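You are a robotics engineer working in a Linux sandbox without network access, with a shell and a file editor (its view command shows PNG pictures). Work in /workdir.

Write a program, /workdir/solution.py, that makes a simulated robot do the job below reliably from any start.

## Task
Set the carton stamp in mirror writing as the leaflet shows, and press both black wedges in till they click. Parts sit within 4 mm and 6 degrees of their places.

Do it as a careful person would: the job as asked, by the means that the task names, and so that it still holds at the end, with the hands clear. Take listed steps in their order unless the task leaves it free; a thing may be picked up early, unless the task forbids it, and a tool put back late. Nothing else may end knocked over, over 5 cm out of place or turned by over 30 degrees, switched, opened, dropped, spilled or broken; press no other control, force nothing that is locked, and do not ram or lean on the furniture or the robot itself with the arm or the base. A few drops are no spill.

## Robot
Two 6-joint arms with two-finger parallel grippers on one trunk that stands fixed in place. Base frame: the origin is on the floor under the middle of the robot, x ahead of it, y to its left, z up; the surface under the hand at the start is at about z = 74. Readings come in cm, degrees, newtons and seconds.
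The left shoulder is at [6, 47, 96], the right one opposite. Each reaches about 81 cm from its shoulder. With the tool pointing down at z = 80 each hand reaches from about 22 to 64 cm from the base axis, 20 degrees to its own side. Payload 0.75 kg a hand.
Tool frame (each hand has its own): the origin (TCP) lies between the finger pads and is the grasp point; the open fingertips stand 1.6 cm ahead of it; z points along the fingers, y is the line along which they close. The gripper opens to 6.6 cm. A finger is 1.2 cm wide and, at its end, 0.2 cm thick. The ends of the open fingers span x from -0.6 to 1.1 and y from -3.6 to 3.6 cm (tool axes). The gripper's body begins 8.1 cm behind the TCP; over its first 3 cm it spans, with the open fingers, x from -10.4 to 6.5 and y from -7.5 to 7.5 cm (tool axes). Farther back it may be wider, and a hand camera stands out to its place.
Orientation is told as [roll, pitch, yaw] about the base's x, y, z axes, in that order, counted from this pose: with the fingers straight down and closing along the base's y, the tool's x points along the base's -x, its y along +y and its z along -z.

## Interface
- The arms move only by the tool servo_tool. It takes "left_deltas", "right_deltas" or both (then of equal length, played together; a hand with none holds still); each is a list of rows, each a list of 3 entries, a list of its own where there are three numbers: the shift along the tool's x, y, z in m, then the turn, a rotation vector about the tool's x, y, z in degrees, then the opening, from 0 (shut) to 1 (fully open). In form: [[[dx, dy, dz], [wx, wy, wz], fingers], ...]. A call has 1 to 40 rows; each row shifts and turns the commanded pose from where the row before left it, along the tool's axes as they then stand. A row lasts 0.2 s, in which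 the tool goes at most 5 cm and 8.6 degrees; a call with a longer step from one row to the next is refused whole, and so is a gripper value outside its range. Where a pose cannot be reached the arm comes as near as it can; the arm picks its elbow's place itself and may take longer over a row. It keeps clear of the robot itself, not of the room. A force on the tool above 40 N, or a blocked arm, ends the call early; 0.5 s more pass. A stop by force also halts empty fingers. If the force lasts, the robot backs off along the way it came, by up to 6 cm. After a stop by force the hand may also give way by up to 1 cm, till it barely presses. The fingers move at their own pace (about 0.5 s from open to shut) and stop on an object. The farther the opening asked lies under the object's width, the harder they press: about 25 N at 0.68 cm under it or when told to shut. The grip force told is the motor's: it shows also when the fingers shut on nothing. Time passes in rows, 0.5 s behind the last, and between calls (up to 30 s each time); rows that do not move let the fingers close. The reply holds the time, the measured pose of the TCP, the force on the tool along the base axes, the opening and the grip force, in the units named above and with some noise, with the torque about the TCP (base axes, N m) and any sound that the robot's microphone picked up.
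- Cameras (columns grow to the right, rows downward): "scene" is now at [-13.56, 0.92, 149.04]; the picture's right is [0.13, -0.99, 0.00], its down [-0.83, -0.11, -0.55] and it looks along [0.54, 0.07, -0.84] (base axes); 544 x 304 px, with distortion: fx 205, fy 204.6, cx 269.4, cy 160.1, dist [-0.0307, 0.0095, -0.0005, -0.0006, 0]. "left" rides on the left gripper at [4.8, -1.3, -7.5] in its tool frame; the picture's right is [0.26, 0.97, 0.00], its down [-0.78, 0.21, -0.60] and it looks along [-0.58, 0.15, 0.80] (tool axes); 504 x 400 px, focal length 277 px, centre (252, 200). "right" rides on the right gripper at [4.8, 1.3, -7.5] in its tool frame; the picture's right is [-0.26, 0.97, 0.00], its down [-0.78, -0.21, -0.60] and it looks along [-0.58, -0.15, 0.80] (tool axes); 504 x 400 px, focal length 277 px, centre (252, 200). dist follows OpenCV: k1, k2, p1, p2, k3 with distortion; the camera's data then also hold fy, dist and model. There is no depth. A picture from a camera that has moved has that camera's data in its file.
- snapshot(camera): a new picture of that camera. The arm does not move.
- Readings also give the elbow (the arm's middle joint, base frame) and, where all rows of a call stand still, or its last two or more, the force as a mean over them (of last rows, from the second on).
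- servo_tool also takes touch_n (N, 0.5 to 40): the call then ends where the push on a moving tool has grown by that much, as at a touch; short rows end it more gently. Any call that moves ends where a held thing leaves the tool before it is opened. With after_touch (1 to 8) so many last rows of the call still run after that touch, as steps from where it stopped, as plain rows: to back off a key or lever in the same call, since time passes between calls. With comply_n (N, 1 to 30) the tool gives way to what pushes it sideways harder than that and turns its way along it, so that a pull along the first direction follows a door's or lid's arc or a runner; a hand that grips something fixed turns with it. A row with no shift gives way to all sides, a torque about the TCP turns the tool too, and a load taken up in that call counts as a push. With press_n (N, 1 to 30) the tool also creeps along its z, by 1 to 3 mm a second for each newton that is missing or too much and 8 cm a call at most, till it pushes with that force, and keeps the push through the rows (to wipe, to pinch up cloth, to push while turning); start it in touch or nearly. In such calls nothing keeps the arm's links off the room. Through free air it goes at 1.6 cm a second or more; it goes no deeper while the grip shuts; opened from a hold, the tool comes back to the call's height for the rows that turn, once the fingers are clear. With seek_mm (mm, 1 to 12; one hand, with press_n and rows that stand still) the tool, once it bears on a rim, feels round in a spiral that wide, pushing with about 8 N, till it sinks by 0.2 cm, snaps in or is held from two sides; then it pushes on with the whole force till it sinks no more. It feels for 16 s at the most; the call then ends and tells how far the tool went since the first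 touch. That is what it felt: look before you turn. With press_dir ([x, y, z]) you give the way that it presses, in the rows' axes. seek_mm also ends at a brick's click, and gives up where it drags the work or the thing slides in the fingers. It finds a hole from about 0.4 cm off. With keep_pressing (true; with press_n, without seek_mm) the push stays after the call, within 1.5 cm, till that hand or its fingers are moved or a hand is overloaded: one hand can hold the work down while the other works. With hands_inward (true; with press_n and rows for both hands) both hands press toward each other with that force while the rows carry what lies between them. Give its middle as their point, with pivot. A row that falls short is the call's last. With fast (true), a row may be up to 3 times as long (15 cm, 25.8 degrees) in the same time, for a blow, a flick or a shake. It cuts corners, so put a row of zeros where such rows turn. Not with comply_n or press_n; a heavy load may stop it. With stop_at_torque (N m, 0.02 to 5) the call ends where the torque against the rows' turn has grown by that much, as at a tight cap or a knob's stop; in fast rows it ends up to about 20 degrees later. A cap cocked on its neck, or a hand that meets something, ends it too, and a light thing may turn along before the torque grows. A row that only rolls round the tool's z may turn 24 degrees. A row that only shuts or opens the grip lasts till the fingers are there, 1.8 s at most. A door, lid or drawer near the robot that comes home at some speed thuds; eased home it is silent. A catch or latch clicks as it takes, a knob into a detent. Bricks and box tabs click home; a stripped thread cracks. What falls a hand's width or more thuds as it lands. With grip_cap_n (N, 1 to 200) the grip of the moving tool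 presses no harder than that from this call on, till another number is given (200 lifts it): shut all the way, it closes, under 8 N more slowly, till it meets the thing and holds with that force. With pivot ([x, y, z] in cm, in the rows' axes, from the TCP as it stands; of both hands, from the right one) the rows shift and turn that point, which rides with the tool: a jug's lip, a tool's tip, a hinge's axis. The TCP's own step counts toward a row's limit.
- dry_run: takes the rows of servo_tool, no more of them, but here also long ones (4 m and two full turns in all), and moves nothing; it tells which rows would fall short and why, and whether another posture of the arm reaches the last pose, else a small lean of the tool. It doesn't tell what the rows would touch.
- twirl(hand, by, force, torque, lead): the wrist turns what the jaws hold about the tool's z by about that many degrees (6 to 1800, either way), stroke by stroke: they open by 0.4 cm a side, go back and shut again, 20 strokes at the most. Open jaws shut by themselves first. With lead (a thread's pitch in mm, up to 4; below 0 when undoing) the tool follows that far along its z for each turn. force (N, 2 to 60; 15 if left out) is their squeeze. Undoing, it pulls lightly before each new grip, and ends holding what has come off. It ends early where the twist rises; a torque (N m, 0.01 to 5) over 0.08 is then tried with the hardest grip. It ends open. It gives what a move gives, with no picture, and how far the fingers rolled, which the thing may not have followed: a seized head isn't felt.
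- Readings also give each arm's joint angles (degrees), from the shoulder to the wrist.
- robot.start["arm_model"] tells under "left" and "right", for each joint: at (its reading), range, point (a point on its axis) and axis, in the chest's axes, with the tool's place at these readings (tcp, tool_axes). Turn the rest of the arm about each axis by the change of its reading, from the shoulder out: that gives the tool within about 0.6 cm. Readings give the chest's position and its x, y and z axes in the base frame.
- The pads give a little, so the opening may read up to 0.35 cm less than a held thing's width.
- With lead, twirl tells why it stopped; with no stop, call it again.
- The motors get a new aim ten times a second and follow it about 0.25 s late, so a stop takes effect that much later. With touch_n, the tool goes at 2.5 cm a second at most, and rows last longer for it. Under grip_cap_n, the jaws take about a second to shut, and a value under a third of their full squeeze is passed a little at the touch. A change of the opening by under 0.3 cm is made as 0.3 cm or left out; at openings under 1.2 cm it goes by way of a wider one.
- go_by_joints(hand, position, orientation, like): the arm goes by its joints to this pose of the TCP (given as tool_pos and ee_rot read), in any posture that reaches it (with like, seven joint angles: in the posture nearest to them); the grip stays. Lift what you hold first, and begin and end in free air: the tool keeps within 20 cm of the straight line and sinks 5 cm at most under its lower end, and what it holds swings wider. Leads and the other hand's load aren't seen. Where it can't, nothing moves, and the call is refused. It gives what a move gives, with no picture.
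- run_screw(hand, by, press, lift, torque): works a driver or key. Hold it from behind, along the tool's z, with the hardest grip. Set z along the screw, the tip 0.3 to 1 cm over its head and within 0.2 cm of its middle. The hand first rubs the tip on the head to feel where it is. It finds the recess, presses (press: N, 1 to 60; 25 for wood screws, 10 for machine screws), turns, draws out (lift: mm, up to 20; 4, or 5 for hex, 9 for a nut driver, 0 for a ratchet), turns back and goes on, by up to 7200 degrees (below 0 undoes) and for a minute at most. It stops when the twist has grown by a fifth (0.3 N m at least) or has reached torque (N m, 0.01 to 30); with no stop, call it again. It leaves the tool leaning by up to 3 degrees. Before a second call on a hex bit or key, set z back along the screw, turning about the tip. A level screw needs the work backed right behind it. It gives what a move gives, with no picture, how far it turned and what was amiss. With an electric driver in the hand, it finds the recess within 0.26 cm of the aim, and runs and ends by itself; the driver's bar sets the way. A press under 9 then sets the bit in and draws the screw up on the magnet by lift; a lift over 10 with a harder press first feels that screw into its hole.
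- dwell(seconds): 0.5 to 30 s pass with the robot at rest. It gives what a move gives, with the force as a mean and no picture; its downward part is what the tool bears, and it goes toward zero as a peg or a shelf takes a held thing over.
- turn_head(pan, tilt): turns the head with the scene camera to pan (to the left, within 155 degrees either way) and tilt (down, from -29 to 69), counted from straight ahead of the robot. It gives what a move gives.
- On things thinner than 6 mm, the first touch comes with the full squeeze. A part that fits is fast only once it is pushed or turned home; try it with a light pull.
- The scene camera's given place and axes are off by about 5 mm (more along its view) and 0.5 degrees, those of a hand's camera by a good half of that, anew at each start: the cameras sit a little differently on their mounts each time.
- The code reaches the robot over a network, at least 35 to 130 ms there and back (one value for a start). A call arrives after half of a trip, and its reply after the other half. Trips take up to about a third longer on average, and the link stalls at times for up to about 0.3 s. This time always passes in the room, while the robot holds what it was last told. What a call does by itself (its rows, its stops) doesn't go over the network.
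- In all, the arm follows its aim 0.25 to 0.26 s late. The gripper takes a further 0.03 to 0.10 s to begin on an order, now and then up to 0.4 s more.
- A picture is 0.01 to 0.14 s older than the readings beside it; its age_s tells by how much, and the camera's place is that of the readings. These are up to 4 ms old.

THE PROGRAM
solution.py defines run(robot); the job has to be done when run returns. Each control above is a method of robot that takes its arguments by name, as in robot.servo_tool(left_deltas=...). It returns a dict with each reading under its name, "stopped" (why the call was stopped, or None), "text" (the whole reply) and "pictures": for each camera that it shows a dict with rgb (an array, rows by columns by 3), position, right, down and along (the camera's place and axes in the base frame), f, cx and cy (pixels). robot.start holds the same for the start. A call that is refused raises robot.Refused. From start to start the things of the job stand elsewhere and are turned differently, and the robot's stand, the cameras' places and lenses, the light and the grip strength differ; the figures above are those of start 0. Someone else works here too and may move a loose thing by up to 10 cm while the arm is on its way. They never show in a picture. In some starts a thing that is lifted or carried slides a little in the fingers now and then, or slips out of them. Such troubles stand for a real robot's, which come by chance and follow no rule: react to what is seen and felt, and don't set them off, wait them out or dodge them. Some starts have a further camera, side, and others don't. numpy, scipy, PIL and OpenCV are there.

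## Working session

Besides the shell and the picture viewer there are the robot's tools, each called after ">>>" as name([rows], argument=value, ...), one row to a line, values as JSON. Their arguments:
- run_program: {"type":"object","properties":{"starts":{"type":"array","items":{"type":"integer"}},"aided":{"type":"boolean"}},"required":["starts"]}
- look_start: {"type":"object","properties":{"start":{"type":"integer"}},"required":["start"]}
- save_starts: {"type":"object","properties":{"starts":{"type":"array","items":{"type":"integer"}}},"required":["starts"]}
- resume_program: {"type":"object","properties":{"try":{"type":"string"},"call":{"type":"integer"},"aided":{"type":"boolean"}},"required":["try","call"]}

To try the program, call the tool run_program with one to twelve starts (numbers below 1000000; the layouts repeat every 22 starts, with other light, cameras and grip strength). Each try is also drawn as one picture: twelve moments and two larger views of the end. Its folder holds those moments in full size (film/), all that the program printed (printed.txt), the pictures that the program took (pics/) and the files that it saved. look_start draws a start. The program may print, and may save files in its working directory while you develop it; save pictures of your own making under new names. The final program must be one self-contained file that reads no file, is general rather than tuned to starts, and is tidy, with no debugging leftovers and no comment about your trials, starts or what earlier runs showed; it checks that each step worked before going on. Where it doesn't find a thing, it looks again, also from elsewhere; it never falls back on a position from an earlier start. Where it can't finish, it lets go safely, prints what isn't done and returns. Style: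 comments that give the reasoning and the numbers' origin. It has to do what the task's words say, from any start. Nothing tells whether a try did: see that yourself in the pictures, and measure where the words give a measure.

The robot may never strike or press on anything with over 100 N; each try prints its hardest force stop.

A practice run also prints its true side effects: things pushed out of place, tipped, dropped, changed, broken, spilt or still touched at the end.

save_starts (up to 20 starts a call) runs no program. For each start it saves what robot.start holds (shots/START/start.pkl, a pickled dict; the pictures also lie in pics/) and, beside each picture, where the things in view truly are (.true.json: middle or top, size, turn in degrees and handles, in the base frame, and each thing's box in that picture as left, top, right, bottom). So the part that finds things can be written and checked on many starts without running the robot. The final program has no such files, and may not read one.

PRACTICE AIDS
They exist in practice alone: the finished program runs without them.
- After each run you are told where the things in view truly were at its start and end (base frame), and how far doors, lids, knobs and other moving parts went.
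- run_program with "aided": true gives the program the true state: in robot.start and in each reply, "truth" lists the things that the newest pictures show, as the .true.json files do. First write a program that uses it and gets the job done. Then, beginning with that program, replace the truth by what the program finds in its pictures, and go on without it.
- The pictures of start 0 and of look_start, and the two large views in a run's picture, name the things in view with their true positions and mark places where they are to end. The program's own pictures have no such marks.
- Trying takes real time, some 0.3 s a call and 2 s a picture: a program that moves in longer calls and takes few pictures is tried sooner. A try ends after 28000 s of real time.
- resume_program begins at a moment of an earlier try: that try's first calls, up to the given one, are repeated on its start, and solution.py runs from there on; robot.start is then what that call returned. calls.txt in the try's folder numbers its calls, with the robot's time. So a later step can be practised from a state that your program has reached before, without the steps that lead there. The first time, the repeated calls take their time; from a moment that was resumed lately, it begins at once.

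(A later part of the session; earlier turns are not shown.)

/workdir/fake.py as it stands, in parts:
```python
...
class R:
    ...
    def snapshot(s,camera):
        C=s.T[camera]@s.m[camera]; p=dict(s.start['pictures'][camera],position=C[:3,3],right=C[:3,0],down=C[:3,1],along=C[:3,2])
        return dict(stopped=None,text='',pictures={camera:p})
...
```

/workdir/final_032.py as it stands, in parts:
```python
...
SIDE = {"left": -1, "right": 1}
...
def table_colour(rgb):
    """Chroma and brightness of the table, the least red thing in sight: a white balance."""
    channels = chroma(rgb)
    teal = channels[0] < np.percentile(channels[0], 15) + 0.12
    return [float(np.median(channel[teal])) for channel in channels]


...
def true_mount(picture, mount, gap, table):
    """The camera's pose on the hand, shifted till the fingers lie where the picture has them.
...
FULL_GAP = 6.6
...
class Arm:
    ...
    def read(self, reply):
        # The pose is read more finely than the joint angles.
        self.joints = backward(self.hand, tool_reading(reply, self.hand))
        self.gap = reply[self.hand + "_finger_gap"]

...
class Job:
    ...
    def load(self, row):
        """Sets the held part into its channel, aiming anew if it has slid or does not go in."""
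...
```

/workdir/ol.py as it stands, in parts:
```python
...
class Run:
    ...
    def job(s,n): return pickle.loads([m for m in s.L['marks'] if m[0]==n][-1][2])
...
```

```bash
cd /workdir && cat > solution.py <<'E'
def run(robot):
    print(robot.start["stopped"])
    print("\n".join(l for l in robot.start["text"].split("\n") if not l.startswith(("right", "chest", "head"))))
    r = robot.snapshot(camera="left")
    print([(t["name"], t["centre"], t["yaw"], t["tilt"]) for t in r["truth"] if "letter f" in t["name"] or "chase" in t["name"]])
E
```

```text
(no output)
```

>>> resume_program(try="032_start11000", call=26, aided=true)

```text
start 11000: the program ran to its end; ended at 68 s after 1 calls; force stops 1, the hardest at 40 N; side effects: cs f is still touched; picture: runs/034_start11000/film.png
truly, at the start (base frame, cm): letter f block middle [37.9, 18.8, 75.2], turned -40.0 degrees; letter r block middle [27.4, 37.2, 75.2], turned 102.0 degrees; letter a block middle [43.4, 3.6, 75.2], turned -180.0 degrees; letter g block middle [45.2, -33.3, 75.2], turned -13.0 degrees; letter i block middle [33.8, 6.0, 75.2], turned -177.0 degrees; letter l block middle [44.0, 45.7, 75.2], turned 19.0 degrees; letter e block middle [38.3, -2.3, 75.2], turned 12.0 degrees; arrow block middle [43.5, 35.6, 75.2], turned 158.0 degrees; letter g block middle [49.4, 24.7, 75.2], turned -98.0 degrees; letter l block middle [34.4, 27.8, 75.2], turned -81.0 degrees; letter a block middle [65.4, 16.3, 75.2], turned 65.0 degrees; letter s block middle [66.2, 23.4, 75.2], turned 23.0 degrees; letter s block middle [39.4, -9.2, 75.2], turned -167.0 degrees; goblet block middle [57.5, -20.9, 75.2], turned 162.0 degrees; locking wedge middle [54.0, -32.8, 75.1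], turned -161.0 degrees; locking wedge middle [29.9, -11.4, 75.1], turned -36.0 degrees
truly, at the end (base frame, cm): letter f block middle [57.4, 11.0, 77.4], turned -89.0 degrees; letter r block middle [27.4, 37.2, 75.2], turned 102.0 degrees; letter a block middle [43.4, 3.6, 75.2], turned -180.0 degrees; letter g block middle [45.2, -33.3, 75.2], turned -13.0 degrees; letter i block middle [33.8, 6.0, 75.2], turned -177.0 degrees; letter l block middle [44.0, 45.7, 75.2], turned 19.0 degrees; letter e block middle [38.3, -2.3, 75.2], turned 12.0 degrees; arrow block middle [43.5, 35.6, 75.2], turned 158.0 degrees; letter g block middle [49.4, 24.7, 75.2], turned -98.0 degrees; letter l block middle [34.4, 27.8, 75.2], turned -81.0 degrees; letter a block middle [65.4, 16.3, 75.2], turned 65.0 degrees; letter s block middle [39.4, -9.2, 75.2], turned -167.0 degrees; goblet block middle [57.5, -20.9, 75.2], turned 162.0 degrees; locking wedge middle [54.0, -32.8, 75.1], turned -161.0 degrees; locking wedge middle [29.9, -11.4, 75.1], turned -36.0 degrees; stamp chase middle [54.0, 5.0, 75.2], turned -90.0 degrees
stopped in row 6 (left hand): the force on the tool passed its limit at 40 N (the readings are from after the stop); the commanded pose is now the measured one
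t: 68.2
left_tool_pos: [56.35, 11.17, 78.6]
left_ee_rot: [1.4, 29.4, -178.4]
left_wrist_force: [-6.8, 4.7, 2.7]
left_ft_torque: [-0.19, -0.29, -0.16]
left_finger_gap: 2.29
left_gripper_force: 32.9
left_joint angles: [41.3, 51.9, 0.0, 65.5, -27.9, 42.6, -120.1]
left_elbow: [26.5, 29.0, 109.8]
left joints allow a turn about the tool's z of: [50.0, -290.0]
stops so far: 1, the hardest at 40 N
stopped in row 6 (left hand): the force on the tool passed its limit at 40 N (the readings are from after the stop); the commanded pose is now the measured one
[('letter f block', [57.4, 11.0, 77.4], -89.0, 1)]
```

```bash
cd /workdir && cp final_032.py solution.py
```

```text
(no output)
```

```bash
cd /workdir && cmp solution.py final_032.py && cat > t19.py <<'E'
exec(open('/workdir/ol.py').read())
R=Run('runs/033_start21'); M={h:a.told_mount for h,a in R.job(0).arms.items()}
def calls(d): return [(int(l.split()[0]),float(l.split()[1]),l.split()[3]) for l in open(d+'/calls.txt') if l.strip()]
for d in sorted(glob.glob('runs/'+sys.argv[1]+'*')):
    c=calls(d); ks=[k for k,t,n in c if n=='snapshot']
    pics=sorted((f for f in glob.glob(d+'/pics/*.png') if '/000_' not in f),key=lambda f:int(f.split('/')[-1].split('_')[0]))
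    assert len(pics)==len(ks)
    tab={h:table_colour(cv2.imread(f'{d}/pics/000_{h}.png')[...,::-1]) for h in SIDE}
    s='';last=0
    for k,f in zip(ks,pics):
        h=f.split('_')[-1][:-4]; p=dict(json.load(open(f[:-3]+'json')),rgb=cv2.imread(f)[...,::-1].copy())
        q=true_mount(p,M[h],FULL_GAP,tab[h])[1]
        s+=str(min(k-last-1,9))+('o' if q>0.3 else 'H'); last=k
    import re
    odd=[(ks[m.start()//2],s[max(0,m.start()-5):m.start()+10]) for m in re.finditer(r'(?=o[3-7]o|H[1-27-9]o|H\dH\dH)',s)]
    print(d[5:],odd)
E
python t19.py 032
```

```text
032_start11000 [(145, '3H6o2o5o5o5H2H6'), (151, '6o2o5o5o5H2H6o1'), (229, '3H6o2o4o5o5H3H6'), (234, '6o2o4o5o5H3H6o1'), (288, '3H6o1o4o4o4H3H6'), (293, '6o1o4o4o4H3H6o1'), (352, '2H6o2o4o5o4H3H6'), (357, '6o2o4o5o4H3H6o2'), (384, '6o2o1o4o5o4H2H3'), (389, '2o1o4o5o4H2H3o8')]
032_start110017 [(55, '2H6o2o4o5o6H2H6'), (60, '6o2o4o5o6H2H6o2'), (86, '2H6o2o4o5o5H2H6'), (91, '6o2o4o5o5H2H6o1'), (191, '3H6o1o4o1o2o3o9'), (201, '4o1o2o3o9o4H2H6'), (236, '6o1o2o4o4o4H4H6'), (241, '1o2o4o4o4H4H6o1'), (346, '2H6o2o6o5o5H2H6'), (353, '6o2o6o5o5H2H6o2'), (409, '3H6o2o5o5o6H3H3'), (415, '6o2o5o5o6H3H3o8')]
032_start20 [(30, '2o4H5o6o1o5H3H6'), (59, '3H6o2o5o5o4H2H6'), (65, '6o2o5o5o4H2H6o1'), (174, '6o2o1o4o5o5o1o2'), (179, '2o1o4o5o5o1o2o3'), (185, '1o4o5o5o1o2o3o8'), (196, '5o1o2o3o8o4H3H6'), (228, '3H6o2o4o5o4H3H6'), (233, '6o2o4o5o4H3H6o1'), (293, '2H6o2o4o5o4H2H6'), (298, '6o2o4o5o4H2H6o2'), (384, '4H6o2o4o5o1o1o5'), (389, '6o2o4o5o1o1o5o2'), (399, '5o1o1o5o2H3o9o1')]
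032_start21 [(34, '2o1o1o4o5o4H3H6'), (39, '1o1o4o5o4H3H6o1'), (74, '1o5H4o4o4H4o4o3'), (89, '4o4H4o4o3H6o2o1'), (110, '6o2o1o4o5o4H2H6'), (115, '2o1o4o5o4H2H6o2'), (139, '2H6o2o4o5o4o3H6'), (144, '6o2o4o5o4o3H6o1'), (150, '2o4o5o4o3H6o1o5'), (191, '6o1o4H6H2H4H6o2'), (198, '1o4H6H2H4H6o2o4'), (216, '4H6o2o4o5o4H2H6'), (221, '6o2o4o5o4H2H6o2'), (247, '6o2o1o4o5o4H2H3'), (252, '2o1o4o5o4H2H3o9'), (301, '4H6o2o4o5o4H2H6'), (306, '6o2o4o5o4H2H6o1'), (360, '6o2o1o4o5o4o4H6'), (365, '2o1o4o5o4o4H6o2'), (371, '1o4o5o4o4H6o2o4'), (391, '4H6o2o4o5o4H2H6'), (396, '6o2o4o5o4H2H6o1'), (419, '2H6o1o4o4o4H2H6'), (424, '6o1o4o4o4H2H6o1'), (464, '2H6o2o4o5o4H2H3'), (469, '6o2o4o5o4H2H3o8')]
032_start22002 [(92, '3H6o1o4o4o5H2H6'), (97, '6o1o4o4o5H2H6o1'), (171, '6o1o2o4o5o4H2o3'), (176, '1o2o4o5o4H2o3o8'), (187, '4o5o4H2o3o8o4H5'), (190, '5o4H2o3o8o4H5H6'), (224, '5H6o2o4o5o5H3H6'), (229, '6o2o4o5o5H3H6o1'), (273, '3H6o2o4o5o4H3H6'), (278, '6o2o4o5o4H3H6o1'), (351, '4H6o2o5o5o5H3H6'), (357, '6o2o5o5o5H3H6o2'), (385, '6o2o1o4o5o4H2H3'), (390, '2o1o4o5o4H2H3o8')]
032_start33004 [(73, '3H6o2o4o5o4H3H6'), (78, '6o2o4o5o4H3H6o1'), (195, '2H6o2o4o5o4H2H3'), (200, '6o2o4o5o4H2H3o8'), (246, '3H6o2o4o5o5H2H6'), (251, '6o2o4o5o5H2H6o1'), (293, '2H6o2o4o5o4H3H6'), (298, '6o2o4o5o4H3H6o1'), (340, '2H6o2o4o5o4H2H6'), (345, '6o2o4o5o4H2H6o2'), (369, '2H6o2o4o5o4H2H6'), (374, '6o2o4o5o4H2H6o2'), (398, '2H6o2o4o5o4H2H3'), (403, '6o2o4o5o4H2H3o9')]
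032_start44006 [(170, '2H6o2o4o5o5o1o2'), (175, '6o2o4o5o5o1o2H3'), (181, '2o4o5o5o1o2H3o9'), (206, '2H3o9o4o4o4H2H6'), (211, '3o9o4o4o4H2H6o1'), (251, '3H6o1o4o4o4H2H6'), (256, '6o1o4o4o4H2H6o2'), (279, '2H6o2o5o5o5H2H6'), (285, '6o2o5o5o5H2H6o1'), (314, '6o1o4H1H3H2H2H6'), (316, '1o4H1H3H2H2H6o1'), (320, '4H1H3H2H2H6o1o4'), (354, '3H6o2o4o5o5H1H2'), (359, '6o2o4o5o5H1H2H6'), (371, '4o5o5H1H2H6o2o1'), (388, '6o2o1o4o5o4H2H3'), (393, '2o1o4o5o4H2H3o9')]
032_start55008 [(135, '4H6o2o4o5o4H2H6'), (140, '6o2o4o5o4H2H6o2'), (164, '2H6o2o4o5o4o2o3'), (169, '6o2o4o5o4o2o3o8'), (175, '2o4o5o4o2o3o8o4'), (183, '5o4o2o3o8o4H4H6'), (216, '4H6o2o4o5o4H3H6'), (221, '6o2o4o5o4H3H6o1'), (264, '2H6o2o4o5o4H2H6'), (269, '6o2o4o5o4H2H6o2'), (293, '2H6o2o4o5o4H2H6'), (298, '6o2o4o5o4H2H6o1'), (321, '2H6o1o5o4o4H2H6'), (327, '6o1o5o4o4H2H6o2'), (397, '4H5o4H2o3o8o1o'), (400, '5o4H2o3o8o1o')]
032_start66010 [(27, '1o1o1o4o2o6o1o4'), (35, '1o4o2o6o1o4o4o4'), (44, '2o6o1o4o4o4o3H6'), (49, '6o1o4o4o4o3H6o2'), (54, '1o4o4o4o3H6o2o4'), (73, '3H6o2o4o5o4o2H6'), (78, '6o2o4o5o4o2H6o1'), (84, '2o4o5o4o2H6o1o4'), (101, '2H6o1o4o1o2H6o2'), (121, '2H6o2o4o5o4o2H6'), (126, '6o2o4o5o4o2H6o1'), (132, '2o4o5o4o2H6o1o4'), (149, '2H6o1o4o2H6o2o4'), (167, '2H6o2o4o5o4o2o6'), (172, '6o2o4o5o4o2o6o2'), (178, '2o4o5o4o2o6o2o4'), (186, '5o4o2o6o2o4o5o4'), (196, '2o6o2o4o5o4o4o3'), (201, '6o2o4o5o4o4o3o8'), (207, '2o4o5o4o4o3o8o4'), (212, '4o5o4o4o3o8o4o2'), (217, '5o4o4o3o8o4o2H6'), (230, '4o3o8o4o2H6o2o4'), (248, '2H6o2o4o5o4H2H6'), (253, '6o2o4o5o4H2H6o2'), (277, '2H6o2o5o5o4H2H6'), (283, '6o2o5o5o4H2H6o2'), (307, '2H6o2o4o5o4H2o6'), (312, '6o2o4o5o4H2o6o1'), (323, '4o5o4H2o6o1o6H4'), (326, '5o4H2o6o1o6H4H6'), (357, '4H6o2o5o5o4o2H6'), (363, '6o2o5o5o4o2H6o2'), (369, '2o5o5o4o2H6o2o4'), (387, '2H6o2o4o5o4o2o6'),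 (392, '6o2o4o5o4o2o6o2'), (398, '2o4o5o4o2o6o2o4'), (406, '5o4o2o6o2o4o5o4'), (416, '2o6o2o4o5o4H2H3'), (421, '6o2o4o5o4H2H3o9')]
032_start77012 [(168, '6o1o1o4o2o3o9o4'), (176, '1o4o2o3o9o4H3H6'), (256, '4H6o1o4o4o6H3H6'), (261, '6o1o4o4o6H3H6o1')]
032_start88014 [(25, '1o2o5H2o6o1o5H4'), (28, '2o5H2o6o1o5H4H6'), (58, '4H6o2o4o5o6o2H6'), (63, '6o2o4o5o6o2H6o1'), (69, '2o4o5o6o2H6o1o5'), (94, '6o1o5H2o6o1o5H2'), (97, '1o5H2o6o1o5H2H6'), (142, '2H6o2o4o5o4H2o6'), (147, '6o2o4o5o4H2o6o2'), (158, '4o5o4H2o6o2o1o4'), (161, '5o4H2o6o2o1o4o5'), (173, '6o2o1o4o5o4o2H3'), (178, '2o1o4o5o4o2H3o8'), (184, '1o4o5o4o2H3o8o4'), (233, '2H6o2o4o5o4H2H6'), (238, '6o2o4o5o4H2H6o1'), (282, '3H6o2o4o5o4H2H6'), (287, '6o2o4o5o4H2H6o1'), (310, '2H6o1o4o4o4H2H6'), (315, '6o1o4o4o4H2H6o2'), (338, '2H6o2o4o5o4H2H6'), (343, '6o2o4o5o4H2H6o2'), (367, '2H6o2o4o5o4H2H6'), (372, '6o2o4o5o4H2H6o2'), (396, '2H6o2o4o5o5o2o3'), (401, '6o2o4o5o5o2o3o9'), (407, '2o4o5o5o2o3o9o'), (416, '5o5o2o3o9o')]
032_start99015 [(68, '3H6o2o5o5o4H3H6'), (74, '6o2o5o5o4H3H6o2'), (99, '3H6o2o4o5o4H1H3'), (104, '6o2o4o5o4H1H3H6'), (115, '4o5o4H1H3H6o1o1'), (161, '2H6o1o4o4o4H2H6'), (166, '6o1o4o4o4H2H6o2'), (189, '2H6o2o4o5o4H2H6'), (194, '6o2o4o5o4H2H6o1'), (217, '2H6o1o4o4o4o3o3'), (222, '6o1o4o4o4o3o3o9'), (227, '1o4o4o4o3o3o9o4'), (232, '4o4o4o3o3o9o4H2'), (236, '4o4o3o3o9o4H2H6'), (268, '2H6o2o4o5o5H3H6'), (273, '6o2o4o5o5H3H6o1'), (326, '2H6o2o4o5o5H2H6'), (331, '6o2o4o5o5H2H6o2'), (356, '2H6o2o4o5o4H3H6'), (361, '6o2o4o5o4H3H6o2'), (386, '3H6o2o4o5o4H2H6'), (391, '6o2o4o5o4H2H6o2'), (415, '2H6o2o4o5o5H2H6'), (420, '6o2o4o5o5H2H6o2'), (445, '2H6o2o4o5o4H2H3'), (450, '6o2o4o5o4H2H3o9')]
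```

```bash
cd /workdir && cmp solution.py final_032.py && echo same && python -m py_compile solution.py && echo compiles && wc -l solution.py
```

```text
same
compiles
2242 solution.py
```

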